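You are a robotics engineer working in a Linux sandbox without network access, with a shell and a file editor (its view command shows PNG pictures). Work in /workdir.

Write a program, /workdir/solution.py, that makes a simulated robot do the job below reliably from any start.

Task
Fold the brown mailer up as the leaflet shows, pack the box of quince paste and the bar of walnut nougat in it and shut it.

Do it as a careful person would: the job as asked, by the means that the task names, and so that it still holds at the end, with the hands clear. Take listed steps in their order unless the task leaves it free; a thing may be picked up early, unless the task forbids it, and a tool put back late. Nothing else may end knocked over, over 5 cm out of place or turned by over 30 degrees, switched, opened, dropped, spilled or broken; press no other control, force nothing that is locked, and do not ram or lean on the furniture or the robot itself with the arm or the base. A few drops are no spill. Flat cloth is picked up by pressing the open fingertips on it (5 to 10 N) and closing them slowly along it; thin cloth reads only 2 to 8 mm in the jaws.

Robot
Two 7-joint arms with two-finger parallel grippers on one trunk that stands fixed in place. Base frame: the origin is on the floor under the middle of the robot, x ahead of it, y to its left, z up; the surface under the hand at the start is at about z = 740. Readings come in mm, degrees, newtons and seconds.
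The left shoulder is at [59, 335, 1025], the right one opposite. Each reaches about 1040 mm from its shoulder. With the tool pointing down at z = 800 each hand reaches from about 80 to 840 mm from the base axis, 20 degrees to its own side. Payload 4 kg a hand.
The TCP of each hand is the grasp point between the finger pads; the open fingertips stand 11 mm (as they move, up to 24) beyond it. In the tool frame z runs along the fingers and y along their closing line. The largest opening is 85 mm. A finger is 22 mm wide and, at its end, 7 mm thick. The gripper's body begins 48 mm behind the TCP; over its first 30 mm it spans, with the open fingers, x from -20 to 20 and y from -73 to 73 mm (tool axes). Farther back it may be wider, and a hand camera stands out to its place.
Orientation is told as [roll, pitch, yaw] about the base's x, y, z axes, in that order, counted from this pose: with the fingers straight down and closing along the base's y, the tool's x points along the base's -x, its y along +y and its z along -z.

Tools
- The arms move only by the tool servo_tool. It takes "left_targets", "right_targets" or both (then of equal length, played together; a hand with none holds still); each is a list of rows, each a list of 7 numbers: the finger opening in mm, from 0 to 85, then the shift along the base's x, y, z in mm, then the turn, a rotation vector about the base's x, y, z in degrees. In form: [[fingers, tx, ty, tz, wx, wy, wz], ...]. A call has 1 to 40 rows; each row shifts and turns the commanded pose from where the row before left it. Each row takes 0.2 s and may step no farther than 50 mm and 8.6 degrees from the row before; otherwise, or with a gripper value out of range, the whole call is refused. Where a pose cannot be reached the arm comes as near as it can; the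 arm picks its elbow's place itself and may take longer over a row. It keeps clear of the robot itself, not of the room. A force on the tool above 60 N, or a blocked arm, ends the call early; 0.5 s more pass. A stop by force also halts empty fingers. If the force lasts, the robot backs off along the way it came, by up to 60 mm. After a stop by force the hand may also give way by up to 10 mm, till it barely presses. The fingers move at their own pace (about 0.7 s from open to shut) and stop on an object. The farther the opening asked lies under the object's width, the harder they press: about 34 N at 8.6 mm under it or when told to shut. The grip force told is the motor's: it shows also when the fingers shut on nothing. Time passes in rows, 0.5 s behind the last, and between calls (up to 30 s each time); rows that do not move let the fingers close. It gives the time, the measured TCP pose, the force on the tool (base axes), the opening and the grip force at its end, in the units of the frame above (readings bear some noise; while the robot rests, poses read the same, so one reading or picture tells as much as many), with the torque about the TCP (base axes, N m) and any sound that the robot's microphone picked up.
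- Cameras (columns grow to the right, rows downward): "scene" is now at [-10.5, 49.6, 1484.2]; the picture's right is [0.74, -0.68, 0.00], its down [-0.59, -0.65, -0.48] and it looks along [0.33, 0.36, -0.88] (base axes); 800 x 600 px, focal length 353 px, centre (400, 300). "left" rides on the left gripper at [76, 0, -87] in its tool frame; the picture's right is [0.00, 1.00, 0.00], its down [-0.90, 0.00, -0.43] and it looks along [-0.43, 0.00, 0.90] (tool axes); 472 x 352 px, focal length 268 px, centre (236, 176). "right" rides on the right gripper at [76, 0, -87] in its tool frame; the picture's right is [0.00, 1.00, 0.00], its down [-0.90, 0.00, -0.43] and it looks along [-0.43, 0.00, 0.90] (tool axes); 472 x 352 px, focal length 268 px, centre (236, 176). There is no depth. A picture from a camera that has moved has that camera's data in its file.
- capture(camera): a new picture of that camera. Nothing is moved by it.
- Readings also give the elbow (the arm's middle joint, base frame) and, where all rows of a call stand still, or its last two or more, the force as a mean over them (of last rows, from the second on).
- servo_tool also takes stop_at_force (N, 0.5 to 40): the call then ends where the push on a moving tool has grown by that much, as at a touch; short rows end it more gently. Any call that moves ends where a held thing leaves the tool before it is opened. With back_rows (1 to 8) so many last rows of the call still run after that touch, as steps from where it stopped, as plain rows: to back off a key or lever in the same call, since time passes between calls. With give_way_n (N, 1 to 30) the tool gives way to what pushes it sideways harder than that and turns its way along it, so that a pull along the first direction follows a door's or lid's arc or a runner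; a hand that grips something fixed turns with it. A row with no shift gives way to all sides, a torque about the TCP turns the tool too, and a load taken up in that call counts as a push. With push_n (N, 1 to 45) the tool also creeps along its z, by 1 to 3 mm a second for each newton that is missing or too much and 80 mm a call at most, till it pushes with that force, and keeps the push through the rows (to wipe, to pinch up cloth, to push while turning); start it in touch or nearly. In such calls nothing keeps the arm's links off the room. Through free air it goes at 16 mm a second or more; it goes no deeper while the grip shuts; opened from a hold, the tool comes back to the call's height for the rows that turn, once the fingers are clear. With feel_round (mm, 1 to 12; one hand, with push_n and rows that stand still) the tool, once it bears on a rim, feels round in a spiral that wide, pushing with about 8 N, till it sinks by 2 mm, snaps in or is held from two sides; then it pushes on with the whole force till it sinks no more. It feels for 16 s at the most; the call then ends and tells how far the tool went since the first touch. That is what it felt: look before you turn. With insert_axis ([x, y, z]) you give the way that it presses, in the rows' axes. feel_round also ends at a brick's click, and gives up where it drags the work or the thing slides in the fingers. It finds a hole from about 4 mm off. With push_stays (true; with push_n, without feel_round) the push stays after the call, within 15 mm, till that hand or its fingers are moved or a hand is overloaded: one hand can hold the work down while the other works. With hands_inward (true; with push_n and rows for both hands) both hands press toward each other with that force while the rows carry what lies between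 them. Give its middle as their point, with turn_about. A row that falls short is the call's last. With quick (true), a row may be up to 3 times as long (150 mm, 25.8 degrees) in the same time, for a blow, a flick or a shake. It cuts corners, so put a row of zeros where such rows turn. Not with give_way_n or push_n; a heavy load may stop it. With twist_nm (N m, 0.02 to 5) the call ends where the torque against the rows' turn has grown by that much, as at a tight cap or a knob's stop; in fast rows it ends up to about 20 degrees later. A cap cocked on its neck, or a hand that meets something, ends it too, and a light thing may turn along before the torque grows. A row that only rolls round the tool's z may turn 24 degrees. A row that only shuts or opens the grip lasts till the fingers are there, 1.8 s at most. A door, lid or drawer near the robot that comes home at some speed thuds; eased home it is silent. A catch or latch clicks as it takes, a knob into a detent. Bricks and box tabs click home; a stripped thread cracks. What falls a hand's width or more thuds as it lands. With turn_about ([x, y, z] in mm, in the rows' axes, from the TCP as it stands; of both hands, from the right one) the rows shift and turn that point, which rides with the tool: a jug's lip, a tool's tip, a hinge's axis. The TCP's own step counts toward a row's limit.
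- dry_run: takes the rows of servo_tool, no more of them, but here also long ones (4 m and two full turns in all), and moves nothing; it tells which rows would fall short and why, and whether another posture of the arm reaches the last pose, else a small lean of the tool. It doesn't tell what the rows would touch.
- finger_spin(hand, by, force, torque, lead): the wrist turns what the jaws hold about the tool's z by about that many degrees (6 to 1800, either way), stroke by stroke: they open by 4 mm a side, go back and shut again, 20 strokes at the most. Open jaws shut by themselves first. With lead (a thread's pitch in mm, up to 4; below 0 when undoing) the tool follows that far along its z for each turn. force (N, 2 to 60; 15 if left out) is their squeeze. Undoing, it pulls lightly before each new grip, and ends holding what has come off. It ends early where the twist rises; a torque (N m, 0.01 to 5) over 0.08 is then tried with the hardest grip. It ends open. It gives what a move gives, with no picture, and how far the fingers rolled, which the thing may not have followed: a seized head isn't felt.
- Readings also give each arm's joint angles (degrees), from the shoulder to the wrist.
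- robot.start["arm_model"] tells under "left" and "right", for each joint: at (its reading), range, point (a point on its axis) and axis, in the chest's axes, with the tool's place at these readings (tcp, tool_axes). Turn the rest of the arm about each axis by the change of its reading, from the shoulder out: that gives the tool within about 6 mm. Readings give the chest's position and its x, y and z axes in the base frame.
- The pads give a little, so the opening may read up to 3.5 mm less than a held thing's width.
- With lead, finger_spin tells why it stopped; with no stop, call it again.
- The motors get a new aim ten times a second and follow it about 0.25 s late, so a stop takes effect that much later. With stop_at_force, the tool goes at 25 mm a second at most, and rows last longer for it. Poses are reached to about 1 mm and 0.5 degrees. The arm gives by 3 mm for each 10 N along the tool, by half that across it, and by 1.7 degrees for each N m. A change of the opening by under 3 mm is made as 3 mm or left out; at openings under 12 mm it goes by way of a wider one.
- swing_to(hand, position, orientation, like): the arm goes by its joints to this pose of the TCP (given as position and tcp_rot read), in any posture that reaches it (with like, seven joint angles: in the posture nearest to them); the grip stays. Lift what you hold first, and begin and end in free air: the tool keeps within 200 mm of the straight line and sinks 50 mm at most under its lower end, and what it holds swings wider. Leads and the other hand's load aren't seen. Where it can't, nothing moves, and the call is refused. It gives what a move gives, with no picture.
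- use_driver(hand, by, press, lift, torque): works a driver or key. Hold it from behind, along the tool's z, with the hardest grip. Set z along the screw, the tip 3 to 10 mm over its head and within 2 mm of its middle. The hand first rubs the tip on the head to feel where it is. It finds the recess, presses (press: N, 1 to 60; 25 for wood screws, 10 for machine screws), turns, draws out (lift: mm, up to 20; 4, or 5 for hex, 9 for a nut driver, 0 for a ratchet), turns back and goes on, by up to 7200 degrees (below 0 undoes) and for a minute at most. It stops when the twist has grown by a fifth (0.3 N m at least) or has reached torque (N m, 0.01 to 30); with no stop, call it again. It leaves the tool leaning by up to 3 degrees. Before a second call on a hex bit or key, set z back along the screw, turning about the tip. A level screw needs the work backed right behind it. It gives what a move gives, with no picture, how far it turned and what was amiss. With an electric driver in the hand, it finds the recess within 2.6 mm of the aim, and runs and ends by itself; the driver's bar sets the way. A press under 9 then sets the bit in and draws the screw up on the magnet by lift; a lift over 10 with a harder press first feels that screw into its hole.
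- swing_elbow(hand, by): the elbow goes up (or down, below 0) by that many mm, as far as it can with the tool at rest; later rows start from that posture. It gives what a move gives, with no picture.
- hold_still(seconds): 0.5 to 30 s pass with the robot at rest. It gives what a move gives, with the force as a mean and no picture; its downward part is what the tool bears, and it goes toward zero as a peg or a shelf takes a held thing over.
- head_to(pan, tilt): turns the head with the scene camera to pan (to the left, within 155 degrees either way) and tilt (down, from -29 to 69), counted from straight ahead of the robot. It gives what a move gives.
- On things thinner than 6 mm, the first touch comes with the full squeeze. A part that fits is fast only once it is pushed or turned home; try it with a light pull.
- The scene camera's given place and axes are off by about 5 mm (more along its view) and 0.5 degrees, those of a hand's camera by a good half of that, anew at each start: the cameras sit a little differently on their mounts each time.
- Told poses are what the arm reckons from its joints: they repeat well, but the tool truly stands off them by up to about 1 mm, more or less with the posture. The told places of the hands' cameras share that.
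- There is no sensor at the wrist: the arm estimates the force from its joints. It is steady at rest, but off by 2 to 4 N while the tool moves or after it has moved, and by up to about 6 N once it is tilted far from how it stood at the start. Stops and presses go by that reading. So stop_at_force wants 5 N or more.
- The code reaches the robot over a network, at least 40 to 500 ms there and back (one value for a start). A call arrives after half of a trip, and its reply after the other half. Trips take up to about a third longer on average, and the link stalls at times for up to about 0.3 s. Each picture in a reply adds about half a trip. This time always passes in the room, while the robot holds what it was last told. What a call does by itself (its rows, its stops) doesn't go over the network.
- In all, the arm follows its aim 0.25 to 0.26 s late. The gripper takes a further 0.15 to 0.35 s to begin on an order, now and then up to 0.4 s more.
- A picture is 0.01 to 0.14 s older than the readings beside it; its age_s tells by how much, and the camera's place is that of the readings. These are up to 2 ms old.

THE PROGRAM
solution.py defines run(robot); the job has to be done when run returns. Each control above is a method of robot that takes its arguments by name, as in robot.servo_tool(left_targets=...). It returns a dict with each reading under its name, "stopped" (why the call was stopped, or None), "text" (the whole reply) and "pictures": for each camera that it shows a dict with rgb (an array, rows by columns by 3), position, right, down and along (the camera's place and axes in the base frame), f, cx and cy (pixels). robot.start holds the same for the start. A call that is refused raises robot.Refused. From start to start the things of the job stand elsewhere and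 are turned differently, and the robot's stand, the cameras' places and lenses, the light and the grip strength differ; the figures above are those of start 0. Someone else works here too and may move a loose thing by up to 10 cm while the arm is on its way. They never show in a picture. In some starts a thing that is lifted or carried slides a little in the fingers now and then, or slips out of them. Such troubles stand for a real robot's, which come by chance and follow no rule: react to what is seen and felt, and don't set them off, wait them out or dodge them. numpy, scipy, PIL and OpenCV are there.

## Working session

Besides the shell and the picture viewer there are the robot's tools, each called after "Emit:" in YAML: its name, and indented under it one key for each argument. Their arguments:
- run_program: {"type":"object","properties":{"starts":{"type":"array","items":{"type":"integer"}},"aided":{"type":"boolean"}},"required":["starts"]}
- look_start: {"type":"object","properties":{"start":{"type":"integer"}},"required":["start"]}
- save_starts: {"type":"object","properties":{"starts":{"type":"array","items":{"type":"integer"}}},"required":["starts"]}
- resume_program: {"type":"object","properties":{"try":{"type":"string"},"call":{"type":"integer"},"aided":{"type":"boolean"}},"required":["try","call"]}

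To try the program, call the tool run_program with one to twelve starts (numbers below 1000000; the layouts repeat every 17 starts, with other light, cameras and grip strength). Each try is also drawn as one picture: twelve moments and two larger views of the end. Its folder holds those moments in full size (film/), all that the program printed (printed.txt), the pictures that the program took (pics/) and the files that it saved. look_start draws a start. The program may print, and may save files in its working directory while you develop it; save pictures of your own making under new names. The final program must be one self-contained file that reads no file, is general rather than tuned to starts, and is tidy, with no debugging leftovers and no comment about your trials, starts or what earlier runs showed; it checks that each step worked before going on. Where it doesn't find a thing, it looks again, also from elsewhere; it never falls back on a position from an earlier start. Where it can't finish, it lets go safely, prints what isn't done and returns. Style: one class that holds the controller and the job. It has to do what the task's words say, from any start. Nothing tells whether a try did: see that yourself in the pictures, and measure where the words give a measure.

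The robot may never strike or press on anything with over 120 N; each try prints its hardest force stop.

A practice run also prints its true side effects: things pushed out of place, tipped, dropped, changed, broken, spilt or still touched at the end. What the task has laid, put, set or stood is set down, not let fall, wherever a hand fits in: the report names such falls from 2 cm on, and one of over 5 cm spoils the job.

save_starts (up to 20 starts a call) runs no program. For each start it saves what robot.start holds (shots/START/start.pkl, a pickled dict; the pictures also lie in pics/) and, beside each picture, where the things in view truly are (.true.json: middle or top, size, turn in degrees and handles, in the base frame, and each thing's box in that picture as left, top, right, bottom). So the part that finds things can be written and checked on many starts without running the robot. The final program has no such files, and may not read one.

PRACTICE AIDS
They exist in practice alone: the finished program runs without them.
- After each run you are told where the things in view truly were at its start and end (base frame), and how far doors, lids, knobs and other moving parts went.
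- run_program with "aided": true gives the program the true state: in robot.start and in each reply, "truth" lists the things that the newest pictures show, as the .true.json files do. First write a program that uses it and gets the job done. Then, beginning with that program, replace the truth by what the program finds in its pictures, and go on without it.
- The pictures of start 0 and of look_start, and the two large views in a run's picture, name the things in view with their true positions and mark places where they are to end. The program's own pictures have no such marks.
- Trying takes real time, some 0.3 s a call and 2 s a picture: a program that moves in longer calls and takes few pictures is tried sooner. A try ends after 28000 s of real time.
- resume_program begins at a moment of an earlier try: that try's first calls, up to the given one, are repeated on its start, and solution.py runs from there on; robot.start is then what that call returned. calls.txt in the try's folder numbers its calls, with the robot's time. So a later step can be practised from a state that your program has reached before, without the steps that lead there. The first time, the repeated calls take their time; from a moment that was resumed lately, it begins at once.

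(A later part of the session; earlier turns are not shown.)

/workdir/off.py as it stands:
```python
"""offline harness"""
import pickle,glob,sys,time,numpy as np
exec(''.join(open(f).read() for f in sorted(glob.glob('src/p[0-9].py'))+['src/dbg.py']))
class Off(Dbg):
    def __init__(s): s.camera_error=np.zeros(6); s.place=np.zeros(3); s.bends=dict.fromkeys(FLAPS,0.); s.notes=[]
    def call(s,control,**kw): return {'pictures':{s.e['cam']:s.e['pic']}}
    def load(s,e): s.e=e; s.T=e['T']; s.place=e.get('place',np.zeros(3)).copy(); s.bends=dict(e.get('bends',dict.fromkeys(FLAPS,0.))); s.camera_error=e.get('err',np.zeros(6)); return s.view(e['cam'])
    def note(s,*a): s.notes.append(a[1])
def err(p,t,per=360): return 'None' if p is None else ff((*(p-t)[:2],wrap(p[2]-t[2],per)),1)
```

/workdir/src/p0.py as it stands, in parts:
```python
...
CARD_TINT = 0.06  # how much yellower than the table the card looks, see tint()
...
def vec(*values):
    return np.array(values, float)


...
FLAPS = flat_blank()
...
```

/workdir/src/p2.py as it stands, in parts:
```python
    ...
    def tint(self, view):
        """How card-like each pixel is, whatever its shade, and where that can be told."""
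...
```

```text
truly, at the end (base frame, mm): brown mailer middle [404.0, 134.0, 779.0], turned -109.0 degrees; box of quince paste middle [404.0, -133.0, 753.0], turned -89.0 degrees; brown mailer inside top [407.0, 133.0, 778.0], turned -109.0 degrees; bar of walnut nougat middle [418.0, -256.0, 753.0], turned -78.0 degrees; brown mailer right inner wall middle [414.0, 19.0, 831.0], turned to 69.3 degrees (shut 90.0, open 0.0); brown mailer right front ear middle [369.0, 47.0, 832.0], turned to 81.7 degrees (shut 90.0, open 0.0); brown mailer front wall middle [379.0, 142.0, 845.0], turned to 77.6 degrees (shut 90.0, open 0.0); brown mailer right wall top middle [394.0, -5.0, 819.0], turned to 36.5 degrees (shut 90.0, open 0.0); brown mailer right outer wall middle [383.0, 20.0, 798.0], turned to 50.6 degrees (shut 90.0, open 0.0); brown mailer left front ear middle [429.0, 224.0, 832.0], turned to 82.2 degrees (shut 90.0, open 0.0); brown mailer right back ear middle [438.0, 21.0, 770.0], turned to 76.0 degrees (shut 90.0, open 0.0); brown mailer back wall middle [474.0, 110.0, 747.0], turned to 51.6 degrees (shut 90.0, open 0.0); brown mailer right lid wing middle [522.0, -18.0, 748.0], turned to -1.0 degrees (shut 90.0, open 0.0); brown mailer lid middle [556.0, 82.0, 749.0], turned to -13.8 degrees (shut 90.0, open 0.0); brown mailer left back ear middle [499.0, 203.0, 771.0], turned to 75.7 degrees (shut 90.0, open 0.0); brown mailer left outer wall middle [444.0, 253.0, 780.0], turned to 0.1 degrees (shut 90.0, open 0.0)
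truly, parts that move: brown mailer left lid wing turns from 90 (shut) to 0 (open) degrees: 0 at the start, -5 to 5.2 on the way, -1.3 at the end; brown mailer lid turns from 90 (shut) to 0 (open) degrees: -0 at the start, -55 to 45.6 on the way, -13.8 at the end; brown mailer left back ear turns from 90 (shut) to 0 (open) degrees: 0 at the start, -21 to 150.4 on the way, 75.7 at the end; brown mailer tuck flap turns from 90 (shut) to 0 (open) degrees: -0 at the start, -0 to 10.1 on the way, 1.1 at the end; brown mailer back wall turns from 90 (shut) to 0 (open) degrees: -0 at the start, -0 to 145.1 on the way, 51.6 at the end; brown mailer left outer wall turns from 90 (shut) to 0 (open) degrees: -0 at the start, -0 to 5.8 on the way, 0.1 at the end; brown mailer left wall top turns from 90 (shut) to 0 (open) degrees: 0 at the start, 0 to 0.7 on the way, 0.7 at the end; brown mailer right lid wing turns from 90 (shut) to 0 (open) degrees: 0 at the start, -5.5 to 0.1 on the way, -1 at the end
A try to lock the right wall broke off: the left hand did not end at [320. 245. 785.]
A try to lock the right wall broke off: the left hand did not end at [479. 188. 785.]
Giving up: could not lock the right wall. Not done: fold up the walls, pack the sweets, shut the mailer, put the tray back.

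start 244: the program ran to its end; ended at 864 s after 307 calls; force stops 0; side effects: gift tray was pushed out of place; picture: runs/103_start244/film.png
truly, at the start (base frame, mm): brown mailer middle [498.0, 579.0, 741.0], turned -61.0 degrees; box of quince paste middle [417.0, 257.0, 753.0], turned -15.0 degrees; brown mailer inside top [502.0, 581.0, 743.0], turned -61.0 degrees; bar of walnut nougat middle [540.0, 239.0, 753.0], turned -4.0 degrees; brown mailer front wall middle [421.0, 535.0, 741.0], turned to 0.0 degrees (shut 90.0, open 0.0); brown mailer back wall middle [576.0, 623.0, 741.0], turned to -0.0 degrees (shut 90.0, open 0.0); brown mailer right outer wall middle [560.0, 469.0, 741.0], turned to -0.0 degrees (shut 90.0, open 0.0); brown mailer left outer wall middle [436.0, 689.0, 741.0], turned to -0.0 degrees (shut 90.0, open 0.0); brown mailer right front ear middle [478.0, 436.0, 741.0], turned to -0.0 degrees (shut 90.0, open 0.0); brown mailer left front ear middle [365.0, 636.0, 741.0], turned to -0.0 degrees (shut 90.0, open 0.0); brown mailer right back ear middle [631.0, 522.0, 741.0], turned to 0.0 degrees (shut 90.0, open 0.0); brown mailer left back ear middle [518.0, 722.0, 741.0], turned to 0.0 degrees (shut 90.0, open 0.0); brown mailer right wall top middle [577.0, 438.0, 741.0], turned to 0.0 degrees (shut 90.0, open 0.0); brown mailer left wall top middle [419.0, 720.0, 741.0], turned to 0.0 degrees (shut 90.0, open 0.0); brown mailer lid middle [652.0, 665.0, 741.0], turned to -0.0 degrees (shut 90.0, open 0.0); brown mailer right inner wall middle [595.0, 407.0, 741.0], turned to 0.0 degrees (shut 90.0, open 0.0)
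truly, at the end (base frame, mm): brown mailer middle [495.0, 80.0, 741.0], turned -114.0 degrees; brown mailer inside top [499.0, 79.0, 743.0], turned -114.0 degrees; bar of walnut nougat middle [853.0, 4.0, 753.0], turned 5.0 degrees; brown mailer tuck flap middle [676.0, 1.0, 885.0], turned to 0.7 degrees (shut 90.0, open 0.0); brown mailer right lid wing middle [574.0, -71.0, 831.0], turned to -1.1 degrees (shut 90.0, open 0.0); brown mailer lid middle [617.0, 27.0, 832.0], turned to -18.7 degrees (shut 90.0, open 0.0); brown mailer right inner wall middle [453.0, -16.0, 811.0], turned to 68.3 degrees (shut 90.0, open 0.0); brown mailer right back ear middle [504.0, -28.0, 781.0], turned to 76.7 degrees (shut 90.0, open 0.0); brown mailer right wall top middle [441.0, -43.0, 795.0], turned to 39.0 degrees (shut 90.0, open 0.0); brown mailer left lid wing middle [660.0, 123.0, 831.0], turned to -1.3 degrees (shut 90.0, open 0.0); brown mailer back wall middle [563.0, 51.0, 769.0], turned to 58.2 degrees (shut 90.0, open 0.0); brown mailer right front ear middle [413.0, 14.0, 780.0], turned to 80.9 degrees (shut 90.0, open 0.0); brown mailer right outer wall middle [449.0, -24.0, 767.0], turned to 50.5 degrees (shut 90.0, open 0.0); brown mailer left back ear middle [582.0, 147.0, 781.0], turned to 75.7 degrees (shut 90.0, open 0.0); brown mailer front wall middle [430.0, 109.0, 770.0], turned to 63.1 degrees (shut 90.0, open 0.0); brown mailer left front ear middle [489.0, 188.0, 780.0], turned to 76.4 degrees (shut 90.0, open 0.0)
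truly, parts that move: brown mailer front wall turns from 90 (shut) to 0 (open) degrees: 0 at the start, 0 to 149.5 on the way, 63.1 at the end; brown mailer back wall turns from 90 (shut) to 0 (open) degrees: -0 at the start, -0 to 143.7 on the way, 58.2 at the end; brown mailer right outer wall turns from 90 (shut) to 0 (open) degrees: -0 at the start, -0 to 99.2 on the way, 50.5 at the end; brown mailer left outer wall turns from 90 (shut) to 0 (open) degrees: -0 at the start, -0.1 to 0.8 on the way, 0.2 at the end; brown mailer right front ear turns from 90 (shut) to 0 (open) degrees: -0 at the start, -34.6 to 159.4 on the way, 80.9 at the end; brown mailer left front ear turns from 90 (shut) to 0 (open) degrees: -0 at the start, -34.6 to 157.8 on the way, 76.4 at the end; brown mailer right back ear turns from 90 (shut) to 0 (open) degrees: 0 at the start, -17.8 to 152.5 on the way, 76.7 at the end; brown mailer left back ear turns from 90 (shut) to 0 (open) degrees: 0 at the start, -17.8 to 148.8 on the way, 75.7 at the end
A try to lock the right wall broke off: the left hand did not end at [383. 200. 785.]
A try to lock the right wall broke off: its edge slips off the finger
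Giving up: could not lock the right wall. Not done: fold up the walls, pack the sweets, shut the mailer, put the tray back.

start 245: the program ran to its end; ended at 724 s after 238 calls; force stops 2, the hardest at 77 N; side effects: gift tray was pushed out of place; picture: runs/103_start245/film.png
truly, at the start (base frame, mm): brown mailer middle [412.0, 690.0, 741.0], turned -69.0 degrees; box of quince paste middle [399.0, 272.0, 753.0], turned -27.0 degrees; brown mailer inside top [416.0, 691.0, 743.0], turned -69.0 degrees; bar of walnut nougat middle [515.0, 228.0, 753.0], turned -16.0 degrees; brown mailer right outer wall middle [457.0, 572.0, 741.0], turned to -0.0 degrees (shut 90.0, open 0.0); brown mailer right wall top middle [470.0, 539.0, 741.0], turned to 0.0 degrees (shut 90.0, open 0.0); brown mailer right inner wall middle [482.0, 506.0, 741.0], turned to 0.0 degrees (shut 90.0, open 0.0); brown mailer right back ear middle [535.0, 614.0, 741.0], turned to 0.0 degrees (shut 90.0, open 0.0); brown mailer right front ear middle [371.0, 551.0, 741.0], turned to -0.0 degrees (shut 90.0, open 0.0); brown mailer back wall middle [495.0, 722.0, 741.0], turned to -0.0 degrees (shut 90.0, open 0.0); brown mailer right lid wing middle [615.0, 654.0, 741.0], turned to 0.0 degrees (shut 90.0, open 0.0); brown mailer front wall middle [329.0, 658.0, 741.0], turned to 0.0 degrees (shut 90.0, open 0.0); brown mailer lid middle [577.0, 753.0, 741.0], turned to -0.0 degrees (shut 90.0, open 0.0); walnut sweets tray middle [462.0, 248.0, 746.0], turned -111.0 degrees; brown mailer left back ear middle [453.0, 829.0, 741.0], turned to 0.0 degrees (shut 90.0, open 0.0); brown mailer left outer wall middle [367.0, 808.0, 741.0], turned to -0.0 degrees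 (shut 90.0, open 0.0)
truly, at the end (base frame, mm): brown mailer middle [401.0, 186.0, 788.0], turned -92.0 degrees; box of quince paste middle [696.0, 52.0, 753.0], turned -6.0 degrees; bar of walnut nougat middle [820.0, 53.0, 753.0], turned 5.0 degrees; brown mailer front wall middle [393.0, 186.0, 856.0], turned to 82.4 degrees (shut 90.0, open 0.0); brown mailer right front ear middle [405.0, 92.0, 837.0], turned to 80.6 degrees (shut 90.0, open 0.0); brown mailer right inner wall middle [453.0, 79.0, 826.0], turned to 70.7 degrees (shut 90.0, open 0.0); brown mailer right wall top middle [440.0, 50.0, 818.0], turned to 38.2 degrees (shut 90.0, open 0.0); brown mailer right outer wall middle [417.0, 71.0, 802.0], turned to 50.9 degrees (shut 90.0, open 0.0); brown mailer left front ear middle [412.0, 279.0, 837.0], turned to 81.3 degrees (shut 90.0, open 0.0); brown mailer right back ear middle [453.0, 89.0, 773.0], turned to 78.1 degrees (shut 90.0, open 0.0); brown mailer back wall middle [465.0, 184.0, 750.0], turned to 70.7 degrees (shut 90.0, open 0.0); brown mailer left back ear middle [460.0, 280.0, 774.0], turned to 76.5 degrees (shut 90.0, open 0.0); brown mailer left outer wall middle [406.0, 312.0, 789.0], turned to 0.3 degrees (shut 90.0, open 0.0); brown mailer right lid wing middle [547.0, 74.0, 757.0], turned to 1.0 degrees (shut 90.0, open 0.0); brown mailer lid middle [551.0, 180.0, 757.0], turned to -17.1 degrees (shut 90.0, open 0.0); brown mailer left wall top middle [408.0, 348.0, 789.0], turned to 0.9 degrees (shut 90.0, open 0.0)
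truly, parts that move: brown mailer right outer wall turns from 90 (shut) to 0 (open) degrees: -0 at the start, -0 to 98.9 on the way, 50.9 at the end; brown mailer right wall top turns from 90 (shut) to 0 (open) degrees: 0 at the start, 0 to 70.7 on the way, 38.2 at the end; brown mailer right inner wall turns from 90 (shut) to 0 (open) degrees: 0 at the start, 0 to 123.3 on the way, 70.7 at the end; brown mailer right back ear turns from 90 (shut) to 0 (open) degrees: 0 at the start, -15.8 to 154.2 on the way, 78.1 at the end; brown mailer right front ear turns from 90 (shut) to 0 (open) degrees: -0 at the start, -41.6 to 157.8 on the way, 80.6 at the end; brown mailer back wall turns from 90 (shut) to 0 (open) degrees: -0 at the start, -0 to 143 on the way, 70.7 at the end; brown mailer right lid wing turns from 90 (shut) to 0 (open) degrees: 0 at the start, 0 to 1.6 on the way, 1 at the end; brown mailer front wall turns from 90 (shut) to 0 (open) degrees: 0 at the start, 0 to 151.4 on the way, 82.4 at the end
A try to lock the right wall broke off: stopped in row 8 (left hand): the force on the tool passed its limit at 69 N (the readings are from after the stop); the commanded pose is now the measured one
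A try to lock the right wall broke off: stopped in row 9 (left hand): the force on the tool passed its limit at 77 N (the readings are from after the stop); the commanded pose is now the measured one
Giving up: could not lock the right wall. Not done: fold up the walls, pack the sweets, shut the mailer, put the tray back.

start 247: the program ran to its end; ended at 802 s after 239 calls; force stops 0; side effects: gift on the floor; gift tray was pushed out of place; picture: runs/103_start247/film.png
truly, at the start (base frame, mm): brown mailer middle [444.0, 616.0, 741.0], turned -106.0 degrees; box of quince paste middle [507.0, 265.0, 753.0], turned 169.0 degrees; brown mailer inside top [448.0, 614.0, 743.0], turned -106.0 degrees; bar of walnut nougat middle [383.0, 275.0, 753.0], turned -180.0 degrees; brown mailer back wall middle [529.0, 591.0, 741.0], turned to -0.0 degrees (shut 90.0, open 0.0); brown mailer front wall middle [359.0, 640.0, 741.0], turned to 0.0 degrees (shut 90.0, open 0.0); brown mailer right outer wall middle [409.0, 494.0, 741.0], turned to -0.0 degrees (shut 90.0, open 0.0); brown mailer right back ear middle [496.0, 481.0, 741.0], turned to 0.0 degrees (shut 90.0, open 0.0); brown mailer left outer wall middle [479.0, 737.0, 741.0], turned to -0.0 degrees (shut 90.0, open 0.0); brown mailer right front ear middle [328.0, 529.0, 741.0], turned to -0.0 degrees (shut 90.0, open 0.0); brown mailer left back ear middle [560.0, 702.0, 741.0], turned to 0.0 degrees (shut 90.0, open 0.0); brown mailer right wall top middle [399.0, 460.0, 741.0], turned to 0.0 degrees (shut 90.0, open 0.0); brown mailer left front ear middle [391.0, 750.0, 741.0], turned to -0.0 degrees (shut 90.0, open 0.0); brown mailer lid middle [613.0, 567.0, 741.0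], turned to -0.0 degrees (shut 90.0, open 0.0); brown mailer left wall top middle [489.0, 771.0, 741.0], turned to 0.0 degrees (shut 90.0, open 0.0); brown mailer right inner wall middle [389.0, 426.0, 741.0], turned to 0.0 degrees (shut 90.0, open 0.0)
truly, at the end (base frame, mm): brown mailer middle [279.0, -138.0, 57.0], turned -31.0 degrees; box of quince paste middle [827.0, 57.0, 753.0], turned 174.0 degrees; bar of walnut nougat middle [703.0, 58.0, 753.0], turned -175.0 degrees
truly, parts that move: brown mailer back wall turns from 90 (shut) to 0 (open) degrees: -0 at the start, -0 to 143.8 on the way, 63 at the end; brown mailer front wall turns from 90 (shut) to 0 (open) degrees: 0 at the start, 0 to 149.4 on the way, 82.9 at the end; brown mailer right outer wall turns from 90 (shut) to 0 (open) degrees: -0 at the start, -0 to 97.1 on the way, 88.3 at the end; brown mailer right back ear turns from 90 (shut) to 0 (open) degrees: 0 at the start, -18.1 to 151.3 on the way, 89.1 at the end; brown mailer left outer wall turns from 90 (shut) to 0 (open) degrees: -0 at the start, -1 to 1 on the way, -1 at the end; brown mailer right front ear turns from 90 (shut) to 0 (open) degrees: -0 at the start, -34.2 to 161.4 on the way, 89.2 at the end; brown mailer left back ear turns from 90 (shut) to 0 (open) degrees: 0 at the start, -18.1 to 149.7 on the way, 78.1 at the end; brown mailer right wall top turns from 90 (shut) to 0 (open) degrees: 0 at the start, 0 to 70.5 on the way, 51.5 at the end
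A try to lock the right wall broke off: the left hand did not end at [ 94. 723. 744.]
A try to lock the right wall broke off: the left hand did not end at [ 109. 1011.  744.]
Giving up: could not lock the right wall. Not done: fold up the walls, pack the sweets, shut the mailer, put the tray back.

start 248: the program ran to its end; ended at 681 s after 233 calls; force stops 0; side effects: gift on the floor; gift tray was pushed out of place; picture: runs/103_start248/film.png
truly, at the start (base frame, mm): brown mailer middle [439.0, 613.0, 741.0], turned -86.0 degrees; box of quince paste middle [382.0, 183.0, 753.0], turned 46.0 degrees; brown mailer inside top [443.0, 613.0, 743.0], turned -86.0 degrees; bar of walnut nougat middle [458.0, 281.0, 753.0], turned 57.0 degrees; brown mailer back wall middle [528.0, 620.0, 741.0], turned to -0.0 degrees (shut 90.0, open 0.0); brown mailer right back ear middle [536.0, 505.0, 741.0], turned to 0.0 degrees (shut 90.0, open 0.0); brown mailer right outer wall middle [449.0, 487.0, 741.0], turned to -0.0 degrees (shut 90.0, open 0.0); brown mailer right wall top middle [452.0, 452.0, 741.0], turned to 0.0 degrees (shut 90.0, open 0.0); brown mailer front wall middle [351.0, 606.0, 741.0], turned to 0.0 degrees (shut 90.0, open 0.0); brown mailer lid middle [615.0, 627.0, 741.0], turned to -0.0 degrees (shut 90.0, open 0.0); brown mailer right front ear middle [361.0, 492.0, 741.0], turned to -0.0 degrees (shut 90.0, open 0.0); brown mailer right lid wing middle [624.0, 521.0, 741.0], turned to 0.0 degrees (shut 90.0, open 0.0); brown mailer right inner wall middle [455.0, 417.0, 741.0], turned to 0.0 degrees (shut 90.0, open 0.0); brown mailer left back ear middle [518.0, 735.0, 741.0], turned to 0.0 degrees (shut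 90.0, open 0.0); brown mailer left outer wall middle [430.0, 739.0, 741.0], turned to -0.0 degrees (shut 90.0, open 0.0); brown mailer left lid wing middle [607.0, 733.0, 741.0], turned to 0.0 degrees (shut 90.0, open 0.0)
truly, at the end (base frame, mm): brown mailer middle [652.0, -856.0, 1.0], turned 68.0 degrees; box of quince paste middle [695.0, 52.0, 753.0], turned -6.0 degrees; brown mailer inside top [649.0, -854.0, 3.0], turned 68.0 degrees; bar of walnut nougat middle [819.0, 51.0, 753.0], turned 5.0 degrees; mailer leaflet middle [838.0, 584.0, 873.0], turned -101.0 degrees
truly, parts that move: brown mailer back wall turns from 90 (shut) to 0 (open) degrees: -0 at the start, -0 to 145.5 on the way, 81.7 at the end; brown mailer right back ear turns from 90 (shut) to 0 (open) degrees: 0 at the start, -22.4 to 149.2 on the way, 90 at the end; brown mailer right outer wall turns from 90 (shut) to 0 (open) degrees: -0 at the start, -0 to 98 on the way, 90.4 at the end; brown mailer right wall top turns from 90 (shut) to 0 (open) degrees: 0 at the start, 0 to 70 on the way, 60.8 at the end; brown mailer front wall turns from 90 (shut) to 0 (open) degrees: 0 at the start, 0 to 148.2 on the way, 81.8 at the end; brown mailer lid turns from 90 (shut) to 0 (open) degrees: -0 at the start, -55.8 to 46.7 on the way, -21.3 at the end; brown mailer right front ear turns from 90 (shut) to 0 (open) degrees: -0 at the start, -29.8 to 161.7 on the way, 90 at the end; brown mailer right lid wing turns from 90 (shut) to 0 (open) degrees: 0 at the start, -4.5 to 0.1 on the way, -0.3 at the end
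A try to lock the right wall broke off: the left hand did not end at [797. 728. 755.]
A try to lock the right wall broke off: the left hand did not end at [1122.  961.  755.]
Giving up: the left hand did not end at [921. 764. 963.]. Not done: fold up the walls, pack the sweets, shut the mailer, put the tray back.

start 249: the program ran to its end; ended at 1364 s after 429 calls; force stops 0; side effects: none; picture: runs/103_start249/film.png
truly, at the start (base frame, mm): brown mailer middle [405.0, 634.0, 741.0], turned -120.0 degrees; box of quince paste middle [386.0, 152.0, 753.0], turned 49.0 degrees; brown mailer inside top [408.0, 632.0, 743.0], turned -120.0 degrees; bar of walnut nougat middle [458.0, 253.0, 753.0], turned 60.0 degrees; brown mailer right back ear middle [422.0, 491.0, 741.0], turned to 0.0 degrees (shut 90.0, open 0.0); brown mailer back wall middle [481.0, 589.0, 741.0], turned to -0.0 degrees (shut 90.0, open 0.0); brown mailer right outer wall middle [341.0, 526.0, 741.0], turned to -0.0 degrees (shut 90.0, open 0.0); brown mailer right wall top middle [323.0, 495.0, 741.0], turned to 0.0 degrees (shut 90.0, open 0.0); brown mailer right lid wing middle [503.0, 454.0, 741.0], turned to 0.0 degrees (shut 90.0, open 0.0); brown mailer lid middle [557.0, 545.0, 741.0], turned to -0.0 degrees (shut 90.0, open 0.0); brown mailer right inner wall middle [305.0, 464.0, 741.0], turned to 0.0 degrees (shut 90.0, open 0.0); brown mailer right front ear middle [271.0, 580.0, 741.0], turned to -0.0 degrees (shut 90.0, open 0.0); brown mailer front wall middle [328.0, 679.0, 741.0], turned to 0.0 degrees (shut 90.0, open 0.0); brown mailer left back ear middle [538.0, 689.0, 741.0], turned to 0.0 degrees (shut 90.0, open 0.0); brown mailer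 tuck flap middle [629.0, 503.0, 741.0], turned to -0.0 degrees (shut 90.0, open 0.0); brown mailer left lid wing middle [610.0, 637.0, 741.0], turned to 0.0 degrees (shut 90.0, open 0.0)
truly, at the end (base frame, mm): walnut sweets tray middle [425.0, 214.0, 746.0], turned -36.0 degrees; brown mailer right wall top middle [505.0, 423.0, 807.0], turned to 88.1 degrees (shut 90.0, open 0.0); brown mailer right outer wall middle [505.0, 420.0, 774.0], turned to 89.6 degrees (shut 90.0, open 0.0); brown mailer right lid wing middle [506.0, 432.0, 782.0], turned to 91.9 degrees (shut 90.0, open 0.0); brown mailer lid middle [505.0, 514.0, 806.0], turned to 90.0 degrees (shut 90.0, open 0.0); brown mailer front wall middle [448.0, 513.0, 774.0], turned to 89.4 degrees (shut 90.0, open 0.0)
truly, parts that move: brown mailer right back ear turns from 90 (shut) to 0 (open) degrees: 0 at the start, -15.3 to 149.4 on the way, 89.5 at the end; brown mailer back wall turns from 90 (shut) to 0 (open) degrees: -0 at the start, -0 to 142.7 on the way, 90.8 at the end; brown mailer right outer wall turns from 90 (shut) to 0 (open) degrees: -0 at the start, -0 to 98.4 on the way, 89.6 at the end; brown mailer right wall top turns from 90 (shut) to 0 (open) degrees: 0 at the start, 0 to 92.9 on the way, 88.1 at the end; brown mailer right lid wing turns from 90 (shut) to 0 (open) degrees: 0 at the start, -3.7 to 172 on the way, 91.9 at the end; brown mailer lid turns from 90 (shut) to 0 (open) degrees: -0 at the start, -52 to 91.5 on the way, 90 at the end; brown mailer right inner wall turns from 90 (shut) to 0 (open) degrees: 0 at the start, 0 to 120.4 on the way, 91.2 at the end; brown mailer right front ear turns from 90 (shut) to 0 (open) degrees: -0 at the start, -36.6 to 166.6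 on the way, 89.5 at the end
The mailer is folded up, packed and shut.

start 250: the program ran to its end; ended at 552 s after 236 calls; force stops 0; side effects: gift tray was pushed out of place; picture: runs/103_start250/film.png
truly, at the start (base frame, mm): brown mailer middle [456.0, 630.0, 741.0], turned -111.0 degrees; box of quince paste middle [409.0, 326.0, 753.0], turned -108.0 degrees; brown mailer inside top [460.0, 628.0, 743.0], turned -111.0 degrees; bar of walnut nougat middle [384.0, 205.0, 753.0], turned -97.0 degrees; brown mailer front wall middle [373.0, 661.0, 741.0], turned to 0.0 degrees (shut 90.0, open 0.0); brown mailer right front ear middle [334.0, 553.0, 741.0], turned to -0.0 degrees (shut 90.0, open 0.0); brown mailer right outer wall middle [412.0, 512.0, 741.0], turned to -0.0 degrees (shut 90.0, open 0.0); brown mailer right wall top middle [399.0, 478.0, 741.0], turned to 0.0 degrees (shut 90.0, open 0.0); brown mailer back wall middle [540.0, 598.0, 741.0], turned to -0.0 degrees (shut 90.0, open 0.0); brown mailer right back ear middle [498.0, 491.0, 741.0], turned to 0.0 degrees (shut 90.0, open 0.0); brown mailer right inner wall middle [387.0, 445.0, 741.0], turned to 0.0 degrees (shut 90.0, open 0.0); brown mailer left front ear middle [415.0, 768.0, 741.0], turned to -0.0 degrees (shut 90.0, open 0.0); brown mailer left outer wall middle [501.0, 747.0, 741.0], turned to -0.0 degrees (shut 90.0, open 0.0); brown mailer left back ear middle [579.0, 706.0, 741.0], turned to 0.0 degrees (shut 90.0, open 0.0); brown mailer left wall top middle [514.0, 781.0, 741.0], turned to 0.0 degrees (shut 90.0, open 0.0); brown mailer lid middle [621.0, 567.0, 741.0], turned to -0.0 degrees (shut 90.0, open 0.0)
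truly, at the end (base frame, mm): brown mailer middle [388.0, 236.0, 741.0], turned -92.0 degrees; box of quince paste middle [823.0, 50.0, 753.0], turned 174.0 degrees; brown mailer inside top [392.0, 235.0, 743.0], turned -92.0 degrees; bar of walnut nougat middle [715.0, 76.0, 753.0], turned -175.0 degrees; brown mailer front wall middle [325.0, 237.0, 773.0], turned to 78.8 degrees (shut 90.0, open 0.0); brown mailer back wall middle [477.0, 233.0, 741.0], turned to -0.0 degrees (shut 90.0, open 0.0); brown mailer left front ear middle [321.0, 351.0, 770.0], turned to -19.4 degrees (shut 90.0, open 0.0); brown mailer left back ear middle [479.0, 348.0, 742.0], turned to 0.0 degrees (shut 90.0, open 0.0); brown mailer left outer wall middle [392.0, 361.0, 742.0], turned to 0.0 degrees (shut 90.0, open 0.0); brown mailer right front ear middle [314.0, 124.0, 770.0], turned to -19.4 degrees (shut 90.0, open 0.0); brown mailer lid middle [564.0, 230.0, 741.0], turned to -0.0 degrees (shut 90.0, open 0.0); brown mailer right back ear middle [472.0, 118.0, 742.0], turned to 0.0 degrees (shut 90.0, open 0.0); brown mailer left wall top middle [393.0, 397.0, 742.0], turned to -0.0 degrees (shut 90.0, open 0.0); brown mailer right outer wall middle [384.0, 110.0, 742.0], turned to 0.0 degrees (shut 90.0, open 0.0); brown mailer left lid wing middle [568.0, 336.0, 742.0], turned to 0.0 degrees (shut 90.0, open 0.0); brown mailer left inner wall middle [394.0, 433.0, 742.0], turned to 0.0 degrees (shut 90.0, open 0.0)
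truly, parts that move: brown mailer front wall turns from 90 (shut) to 0 (open) degrees: 0 at the start, 0 to 150.2 on the way, 78.8 at the end; brown mailer right front ear turns from 90 (shut) to 0 (open) degrees: -0 at the start, -37.1 to -0 on the way, -19.4 at the end; brown mailer right outer wall turns from 90 (shut) to 0 (open) degrees: -0 at the start, -0 to -0 on the way, 0 at the end; brown mailer right wall top turns from 90 (shut) to 0 (open) degrees: 0 at the start, 0 to 0 on the way, -0 at the end; brown mailer back wall turns from 90 (shut) to 0 (open) degrees: -0 at the start, -0 to -0 on the way, -0 at the end; brown mailer right back ear turns from 90 (shut) to 0 (open) degrees: 0 at the start, 0 to 0 on the way, 0 at the end; brown mailer right inner wall turns from 90 (shut) to 0 (open) degrees: 0 at the start, 0 to 0 on the way, 0 at the end; brown mailer left front ear turns from 90 (shut) to 0 (open) degrees: -0 at the start, -37.1 to -0 on the way, -19.4 at the end
A try to fold the front wall broke off: its edge slips off the finger
A try to fold the front wall broke off: its edge slips off the finger
A try to fold the front wall broke off: its edge slips off the finger
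A try to fold the front wall broke off: its edge slips off the finger
Giving up: could not fold the front wall. Not done: fold up the walls, pack the sweets, shut the mailer, put the tray back.
```

```bash
cd /workdir; cat > firsts.py <<'E'
import sys,glob
from PIL import Image, ImageDraw
k=int(sys.argv[1])
runs=[r for p in sys.argv[2:] for r in sorted(glob.glob(f'runs/{p}*'))]
W,H=354,264
out=Image.new('RGB',(W*4,H*((len(runs)+3)//4)))
for i,r in enumerate(runs):
    fs=sorted(glob.glob(r+'/pics/*_left.png'))
    f=fs[min(k,len(fs)-1)]
    im=Image.open(f).convert('RGB').resize((W,H)); ImageDraw.Draw(im).text((4,4),r[5:]+' '+f[-12:-9],fill=(0,0,255))
    out.paste(im,(i%4*W,i//4*H))
out.save('pics/a.png')
E
ls runs/103_start240/pics | tr '\n' ' '; python firsts.py 1 103 102
```

```text
000_left.json 000_left.png 000_right.json 000_right.png 000_scene.json 000_scene.png 010_scene.json 010_scene.png 012_left.json 012_left.png 015_left.json 015_left.png 019_left.json 019_left.png 030_left.json 030_left.png 041_left.json 041_left.png 052_left.json 052_left.png 063_left.json 063_left.png 065_left.json 065_left.png 069_left.json 069_left.png 074_left.json 074_left.png 102_left.json 102_left.png 145_left.json 145_left.png 187_left.json 187_left.png 228_left.json 228_left.png 269_left.json 269_left.png 
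```

View /workdir/pics/a.png

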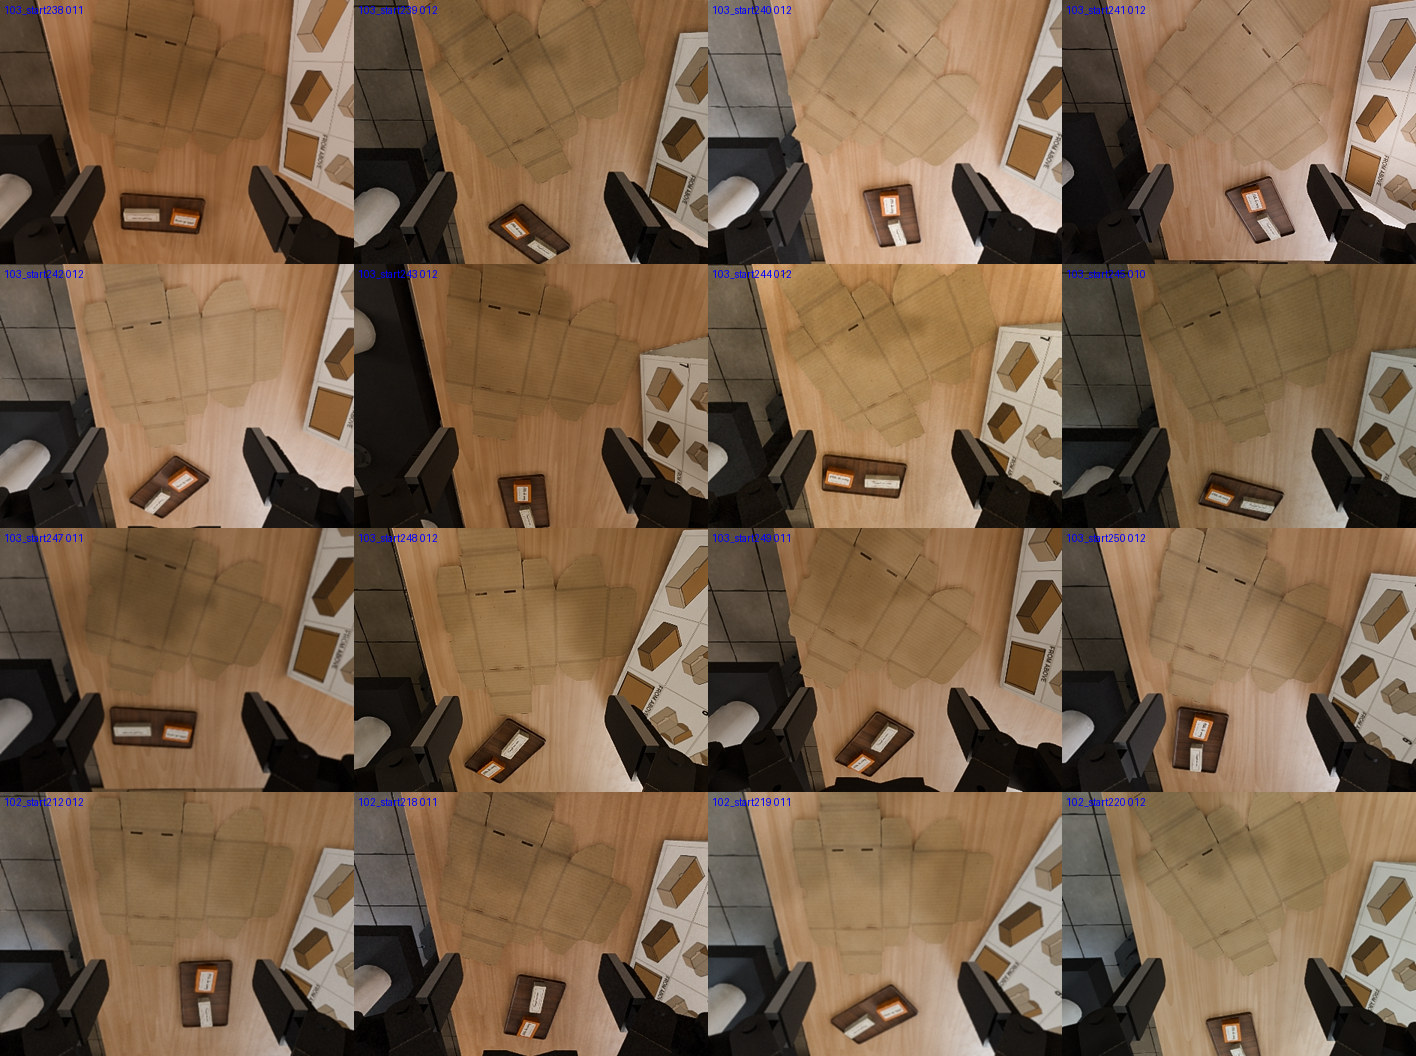

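```bash
cd /workdir; cat src/dbg.py; cat mk; cat w13.py; cat w18.py; head -12 runs/103_start240/calls.txt | cut -c1-400; nproc; free -g
```

```text
# ---- practice only
import pickle, time, sys, copy, zlib, base64
STATE=None; QUIET=False
SHORT={'back wall':'B','front wall':'F','right back ear':'rbe','left back ear':'lbe','right front ear':'rfe','left front ear':'lfe','right outer wall':'rO','left outer wall':'lO','right wall top':'rT','left wall top':'lT','right inner wall':'rI','left inner wall':'lI','lid':'L','right lid wing':'rW','left lid wing':'lW','tuck flap':'T'}
def ff(v,d=0): return '('+','.join(f'{x:.{d}f}' for x in v)+')'
class Dbg(MailerJob):
    def __init__(s,robot):
        s.T={}; s.n=0; s.state={}; s.out=open('moves.txt','w',1); s.log=[]; s.seen=[]; s.absorb(robot.start); super().__init__(robot)
    def absorb(s,r):
        s.seen=[t['name'] for t in r.get('truth') or []]
        for t in r.get('truth') or []: s.T[t['name']]=t
    def call(s,control,**kw):
        r=super().call(control,**kw); s.n+=1; s.absorb(r)
        if control=='capture':
            s.log.append(dict(n=s.n,cam=kw['camera'],pic=r['pictures'][kw['camera']],T=dict(s.T),seen=s.seen,place=s.place.copy(),bends=dict(s.bends),err=s.camera_error.copy()))
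        return r
    def move(s,hand,*a,**k):
        ok=None
        try:
            ok=super().move(hand,*a,**k); return ok
        finally:
            f=sys._getframe(1)
            while f.f_code.co_name in('move','press','rise','travel','set_jaws','push','carry'): f=f.f_back
            t=s.reading['text']; rr=''.join(l[:160] for l in t.split('\n') if 'reach' in l); x=('' if ok and not rr else ' !!'+str(s.reading['stopped'])[:90]+rr)+''.join(' '+l[:60] for l in t.split('\n') if l.startswith('heard'))
            s.show(f'{f.f_code.co_name}:{f.f_lineno}',hand,x,quiet=not rr and (ok or 'stop_at_force' in k))
    def swing(s,hand,*a):
        n=s.n; super().swing(hand,*a); s.show('swing' if s.n>n else 'SWING REFUSED',hand,ff(s.reading[hand+'_joint angles']),quiet=s.n>n)
    def note(s,tag,v):
        if tag=='check': s.show(tag,'',' SEEN '+' '.join(f'{SHORT[k]}{s.bends[k]:.0f}' for k in v),short=v,quiet=QUIET)
        elif tag in (QUINCE,NOUGAT) and v is None:
            if tag in s.T:
                t=s.true(tag); d=s.things[tag]-t; d[2]=wrap(d[2],180); x=f"[{s.n}] {tag[7:]} err{ff(d,1)} at{ff(s.in_mailer_frame(vec(*s.T[tag]['centre'])))} tilt{s.T[tag].get('tilt')}"; abs(d).max()>4 and print(x); s.out.write(x+'\n')
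        elif v is None or np.ndim(v): s.show(tag,'','' if v is None else ff(v,1),quiet=tag in('edge','blank','squeeze'))
    def mark(s,what):
        s.state[s.n]={k:copy.deepcopy(v) for k,v in vars(s).items() if k not in('robot','log','state','out')}; s.state[s.n]['reading']={k:v for k,v in s.reading.items() if k!='pictures'}; x=f'[{s.n}] ---- {what}'; s.out.write(x+'\n')
    def until(s,done,action,check,what,*a):
        n=[0]
        def act():
            n[0]+=1; s.mark(what)
            if n[0]>1 and 'drag' not in what: print(f'[{s.n}] RETRY',what)
            action()
        super().until(done,act,check,what,*a)
    def true(s,name='brown mailer'):
        m=s.T[name]; return vec(*m['centre'][:2],wrap(m['yaw']+90*(name=='brown mailer')))
    def show(s,tag,h='',extra='',quiet=False,short=None):
        t=f'[{s.n}] {tag}'
        for h in ([h] if h in SIGN else SIGN if h else []):
            M=turn(0,0,s.place[2]).T
            t+=f" {h[0]}{ff(M@(s.measured(h)[:3]-on_table(s.place,(0,0,0))),1)} F{ff(M@s.force(h))} g{s.gap(h)}/{s.reading[h+'_gripper_force']:.1f}"
        if 'brown mailer' in s.T:
            t+=f" | d{ff(s.true()-s.place,1 if 'check' in tag or 'calib' in tag else 0)} "+' '.join(f"{v}{s.T['brown mailer '+k]['now']:.0f}" for k,v in SHORT.items() if 'brown mailer '+k in s.seen and (k in short if short is not None else abs(s.T['brown mailer '+k]['now'])>2.4 and abs(s.T['brown mailer '+k]['now']-s.bends[k])>2.4))
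        t+=extra; s.out.write(t+'\n')
        if not quiet: print(t)
def run(robot):
    c=Dbg(robot)
    if STATE:
        vars(c).update(pickle.loads(zlib.decompress(base64.b64decode(STATE)))); c.absorb(robot.start)
    try: job(c); c.mark('end')
    except RuntimeError as e: c.mark('gave up'); print('GAVE UP',e)
    finally: pickle.dump(c.log,open('log.pkl','wb')); pickle.dump(c.state,open('state.pkl','wb'))
#!/bin/bash
# mk JOB [RUN CALL]
cd /workdir; cat src/p[0-9].py src/dbg.py ex/$1.py > solution.py
if [ -n "$2" ]; then python - <<P >> solution.py
import pickle,glob,zlib,base64
print('STATE=',base64.b64encode(zlib.compress(pickle.dumps(pickle.load(open(glob.glob('runs/$2*/state.pkl')[0],'rb'))[$3]))))
P
fi
python -m py_compile solution.py
from off import *
from PIL import Image
c=Off(); tiles=[]
for a in sys.argv[1:]:
  run,n=a.split(':'); L=pickle.load(open(glob.glob(f'runs/{run}*/log.pkl')[0],'rb'))
  for e in L:
    if e['n']!=int(n): continue
    v=c.load(e); c.camera_error=e['err']; tint,known=c.tint(v)
    tb={k:(c.T['brown mailer '+k]['now'] if 'brown mailer '+k in e['seen'] else e['bends'][k]) for k in FLAPS}
    sil=c.silhouette(v,mailer_panels(c.true(),tb))>0.5
    g=(np.clip(tint/CARD_TINT,-0.5,1.5)+0.5)/2*255; im=np.dstack([g,g,g]); im[~known]=(0,0,120); im[sil&~grown(sil,-1)]=(255,0,0)
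    tiles.append(np.vstack([255*(np.asarray(v['rgb'])/255)**0.7,im]))
Image.fromarray(np.hstack(tiles).astype(np.uint8)).save('pics/a.png')
"""replay the mailer checks of logged runs"""
from off import *
from multiprocessing import Pool
import os
cv2.setNumThreads(1)
def one(d):
    c=Off(); c.park_right=lambda:None; res=[]
    L={e['n']:e for e in pickle.load(open(d+'log.pkl','rb'))}; what=None
    for l in open(d+'moves.txt'):
        n=int(l[1:l.index(']')])
        if '] ---- ' in l: what=l.split('---- ')[1].strip()
        if '] check |' not in l or what is None or n not in L: continue
        e=L[n]; v=c.load(e); c.camera_error=e['err']; c.look=lambda *a:v; c.place=e['place'].copy(); c.bends=dict(e['bends'])
        hand=LEFT if 'left' in what else RIGHT; c.clicked=c.bends[f'{hand} wall top']==90; c.notes=[]
        if 'front wall' in what: k='F'; c.check_front_wall()
        elif 'back wall' in what: k='B'; c.check_back_wall()
        elif 'ears' in what: k='E'+hand[0]; c.check_ears(hand)
        elif 'lock' in what: k='S'+hand[0]+'?'*(not c.clicked); c.check_side_wall(hand)
        elif 'pack' in what: k='P'; c.check_mailer(OPEN_LID, point=(0, 0))
        elif 'wing' in what: k='W'+hand[0]; c.check_wing(hand)
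        elif 'tuck' in what and c.T['brown mailer lid']['now']<60: k='T'; c.check_tuck_flap()
        else: k='L'; c.check_lid()
        dd=c.true()-c.place; hs={SHORT[h]:c.bends[h]-c.T['brown mailer '+h]['now'] for h in c.notes[-1] if 'brown mailer '+h in e['seen']}
        res.append((d[5:-1],n,k,dd,hs,c.notes[0]))
    return res
if __name__=='__main__':
    D=sorted(d for a in sys.argv[1:] for d in glob.glob(f'runs/{a}*/') if os.path.exists(d+'log.pkl'))
    R=sum(Pool(2).map(one,D,1),[])
    for k in dict.fromkeys(r[2] for r in R):
        Q=[r for r in R if r[2]==k]; A=np.array([r[3] for r in Q]); H={h:[r[4][h] for r in Q if h in r[4]] for r in Q for h in r[4]}
        print(k,len(Q),'mean',ff(A.mean(0),1),'sd',ff(A.std(0),1),'max',ff(abs(A).max(0),1),' '.join(f'{h}{np.mean(x):+.0f}/{np.abs(x).max():.0f}' for h,x in H.items()),f'bare{max(r[5] for r in Q):.2f}')
    for r in R:
        if (abs(r[3])>(4,4,1.8)).any() or r[5]>0.12: print('  ',r[0],r[1],r[2],ff(r[3],1),{h:round(x) for h,x in r[4].items()},f'{r[5]:.2f}')
1 1.3 s servo_tool
2 8.8 s swing_to
3 10.3 s servo_tool
4 11.5 s servo_tool
5 16.7 s swing_to
6 17.7 s servo_tool
7 18.9 s head_to
8 19.0 s capture
9 22.1 s servo_tool
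10 22.2 s capture
11 26.5 s servo_tool
12 26.5 s capture
2
               total        used        free      shared  buff/cache   available
Mem:               3           0           3           0           0           3
Swap:              0           0           0
```

```bash
cd /workdir; cat off.py; cat ex/all.py; cat > w30.py <<'E'
from off import *
from PIL import Image
import json
c=Off(); tiles=[]
for a in sys.argv[1:]:
  run,n,x,y=a.split(':'); f=glob.glob(f'runs/*start{run}/pics/{int(n):03d}_*.png')[-1]
  pic=json.load(open(f[:-3]+'json')); pic['rgb']=np.array(Image.open(f).convert('RGB'))
  for k in('position','right','down','along'): pic[k]=np.array(pic[k])
  e=dict(n=n,cam='left',pic=pic,T={},seen=[],place=vec(float(x),float(y),0),bends=dict.fromkeys(FLAPS,0.),err=np.zeros(6))
  v=c.load(e); tint,known=c.tint(v)
  g=(np.clip(tint/CARD_TINT,-0.5,1.5)+0.5)/2*255; im=np.dstack([g,g,g]); im[~known]=(0,0,120)
  tiles.append(np.vstack([v['rgb'],im]))
Image.fromarray(np.hstack(tiles).astype(np.uint8)).save('pics/a.png')
E
ls runs/103_start241/pics runs/103_start250/pics runs/103_start242/pics| grep left.png | tr '\n' ' '; python w30.py 240:102:393:247 250:102:388:236 242:15:404:585
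```

```text
"""offline harness"""
import pickle,glob,sys,time,numpy as np
exec(''.join(open(f).read() for f in sorted(glob.glob('src/p[0-9].py'))+['src/dbg.py']))
class Off(Dbg):
    def __init__(s): s.camera_error=np.zeros(6); s.place=np.zeros(3); s.bends=dict.fromkeys(FLAPS,0.); s.notes=[]
    def call(s,control,**kw): return {'pictures':{s.e['cam']:s.e['pic']}}
    def load(s,e): s.e=e; s.T=e['T']; s.place=e.get('place',np.zeros(3)).copy(); s.bends=dict(e.get('bends',dict.fromkeys(FLAPS,0.))); s.camera_error=e.get('err',np.zeros(6)); return s.view(e['cam'])
    def note(s,*a): s.notes.append(a[1])
def err(p,t,per=360): return 'None' if p is None else ff((*(p-t)[:2],wrap(p[2]-t[2],per)),1)
def job(c):
    c.work()
QUIET=True
000_left.png 012_left.png 015_left.png 019_left.png 030_left.png 041_left.png 052_left.png 064_left.png 076_left.png 086_left.png 088_left.png 091_left.png 096_left.png 128_left.png 171_left.png 212_left.png 253_left.png 293_left.png 000_left.png 012_left.png 015_left.png 019_left.png 034_left.png 039_left.png 000_left.png 012_left.png 015_left.png 019_left.png 032_left.png 043_left.png 055_left.png 067_left.png 069_left.png 073_left.png 077_left.png 104_left.png 147_left.png 189_left.png 230_left.png 271_left.png Traceback (most recent call last):
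  File "/workdir/w30.py", line 6, in <module>
    run,n,x,y=a.split(':'); f=glob.glob(f'runs/*start{run}/pics/{int(n):03d}_*.png')[-1]
                              ~~~~~~~~~~~~~~~~~~~~~~~~~~~~~~~~~~~~~~~~~~~~~~~~~~~~~~^^^^
IndexError: list index out of range
```

```bash
cd /workdir; python w30.py 240:102:393:247 250:104:388:236 242:15:404:585
```

```text
(no output)
```

View /workdir/pics/a.png

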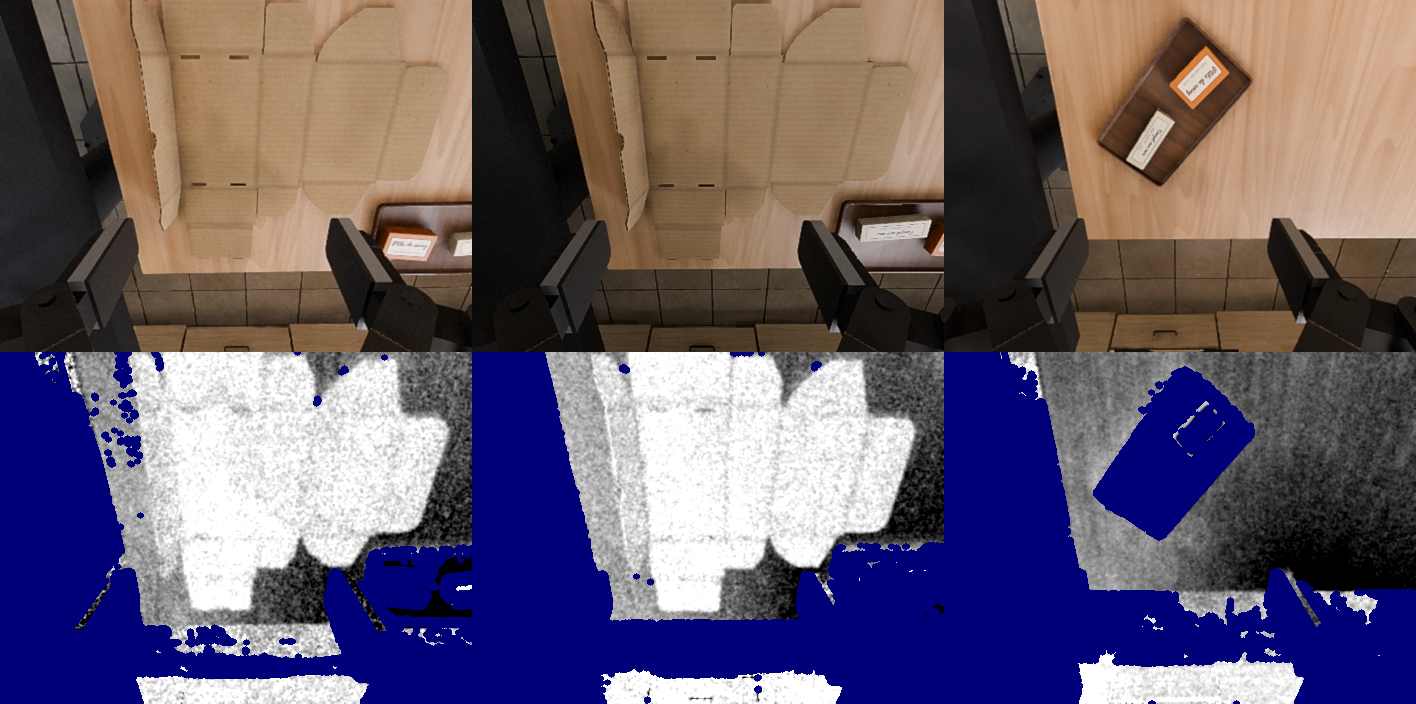

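```bash
cd /workdir; for s in 243 244 245 247 248 238; do echo $s $(ls runs/103_start$s/pics | grep left.png | cut -c1-3| tr '\n' ' '); done; cat > w31.py <<'E'
import sys,glob
from PIL import Image, ImageDraw
W,H=354,264
runs=sys.argv[2:]; ks=eval(sys.argv[1])
out=Image.new('RGB',(W*len(ks),H*len(runs)))
for i,r in enumerate(runs):
    fs=sorted(glob.glob(glob.glob(f'runs/*{r}')[-1]+'/pics/*_left.png'))
    for j,k in enumerate(ks):
        f=fs[k]; im=Image.open(f).convert('RGB').resize((W,H)); ImageDraw.Draw(im).text((4,4),r+' '+f[-12:-9],fill=(0,255,255))
        out.paste(im,(j*W,i*H))
out.save('pics/a.png')
E
python w31.py "[-5,-4,-3,-2]" start243 start244 start245 start247 start248
```

```text
243 000 012 015 027 039 041 045 050 078 121 145 169 234 270 298
244 000 012 015 019 028 040 051 062 064 068 073 106 118 159 182 205 272 310 349
245 000 010 013 017 026 037 049 060 062 066 071 098 140 164 187 255 265 275
247 000 011 014 018 027 039 051 062 064 068 073 100 141 165 188 255 267 277
248 000 012 015 019 028 039 051 063 065 069 074 101 141 165 188 254 263
238 000 011 014 018 028 039 051 063 065 069 074 101 142 175 198 218 237
```

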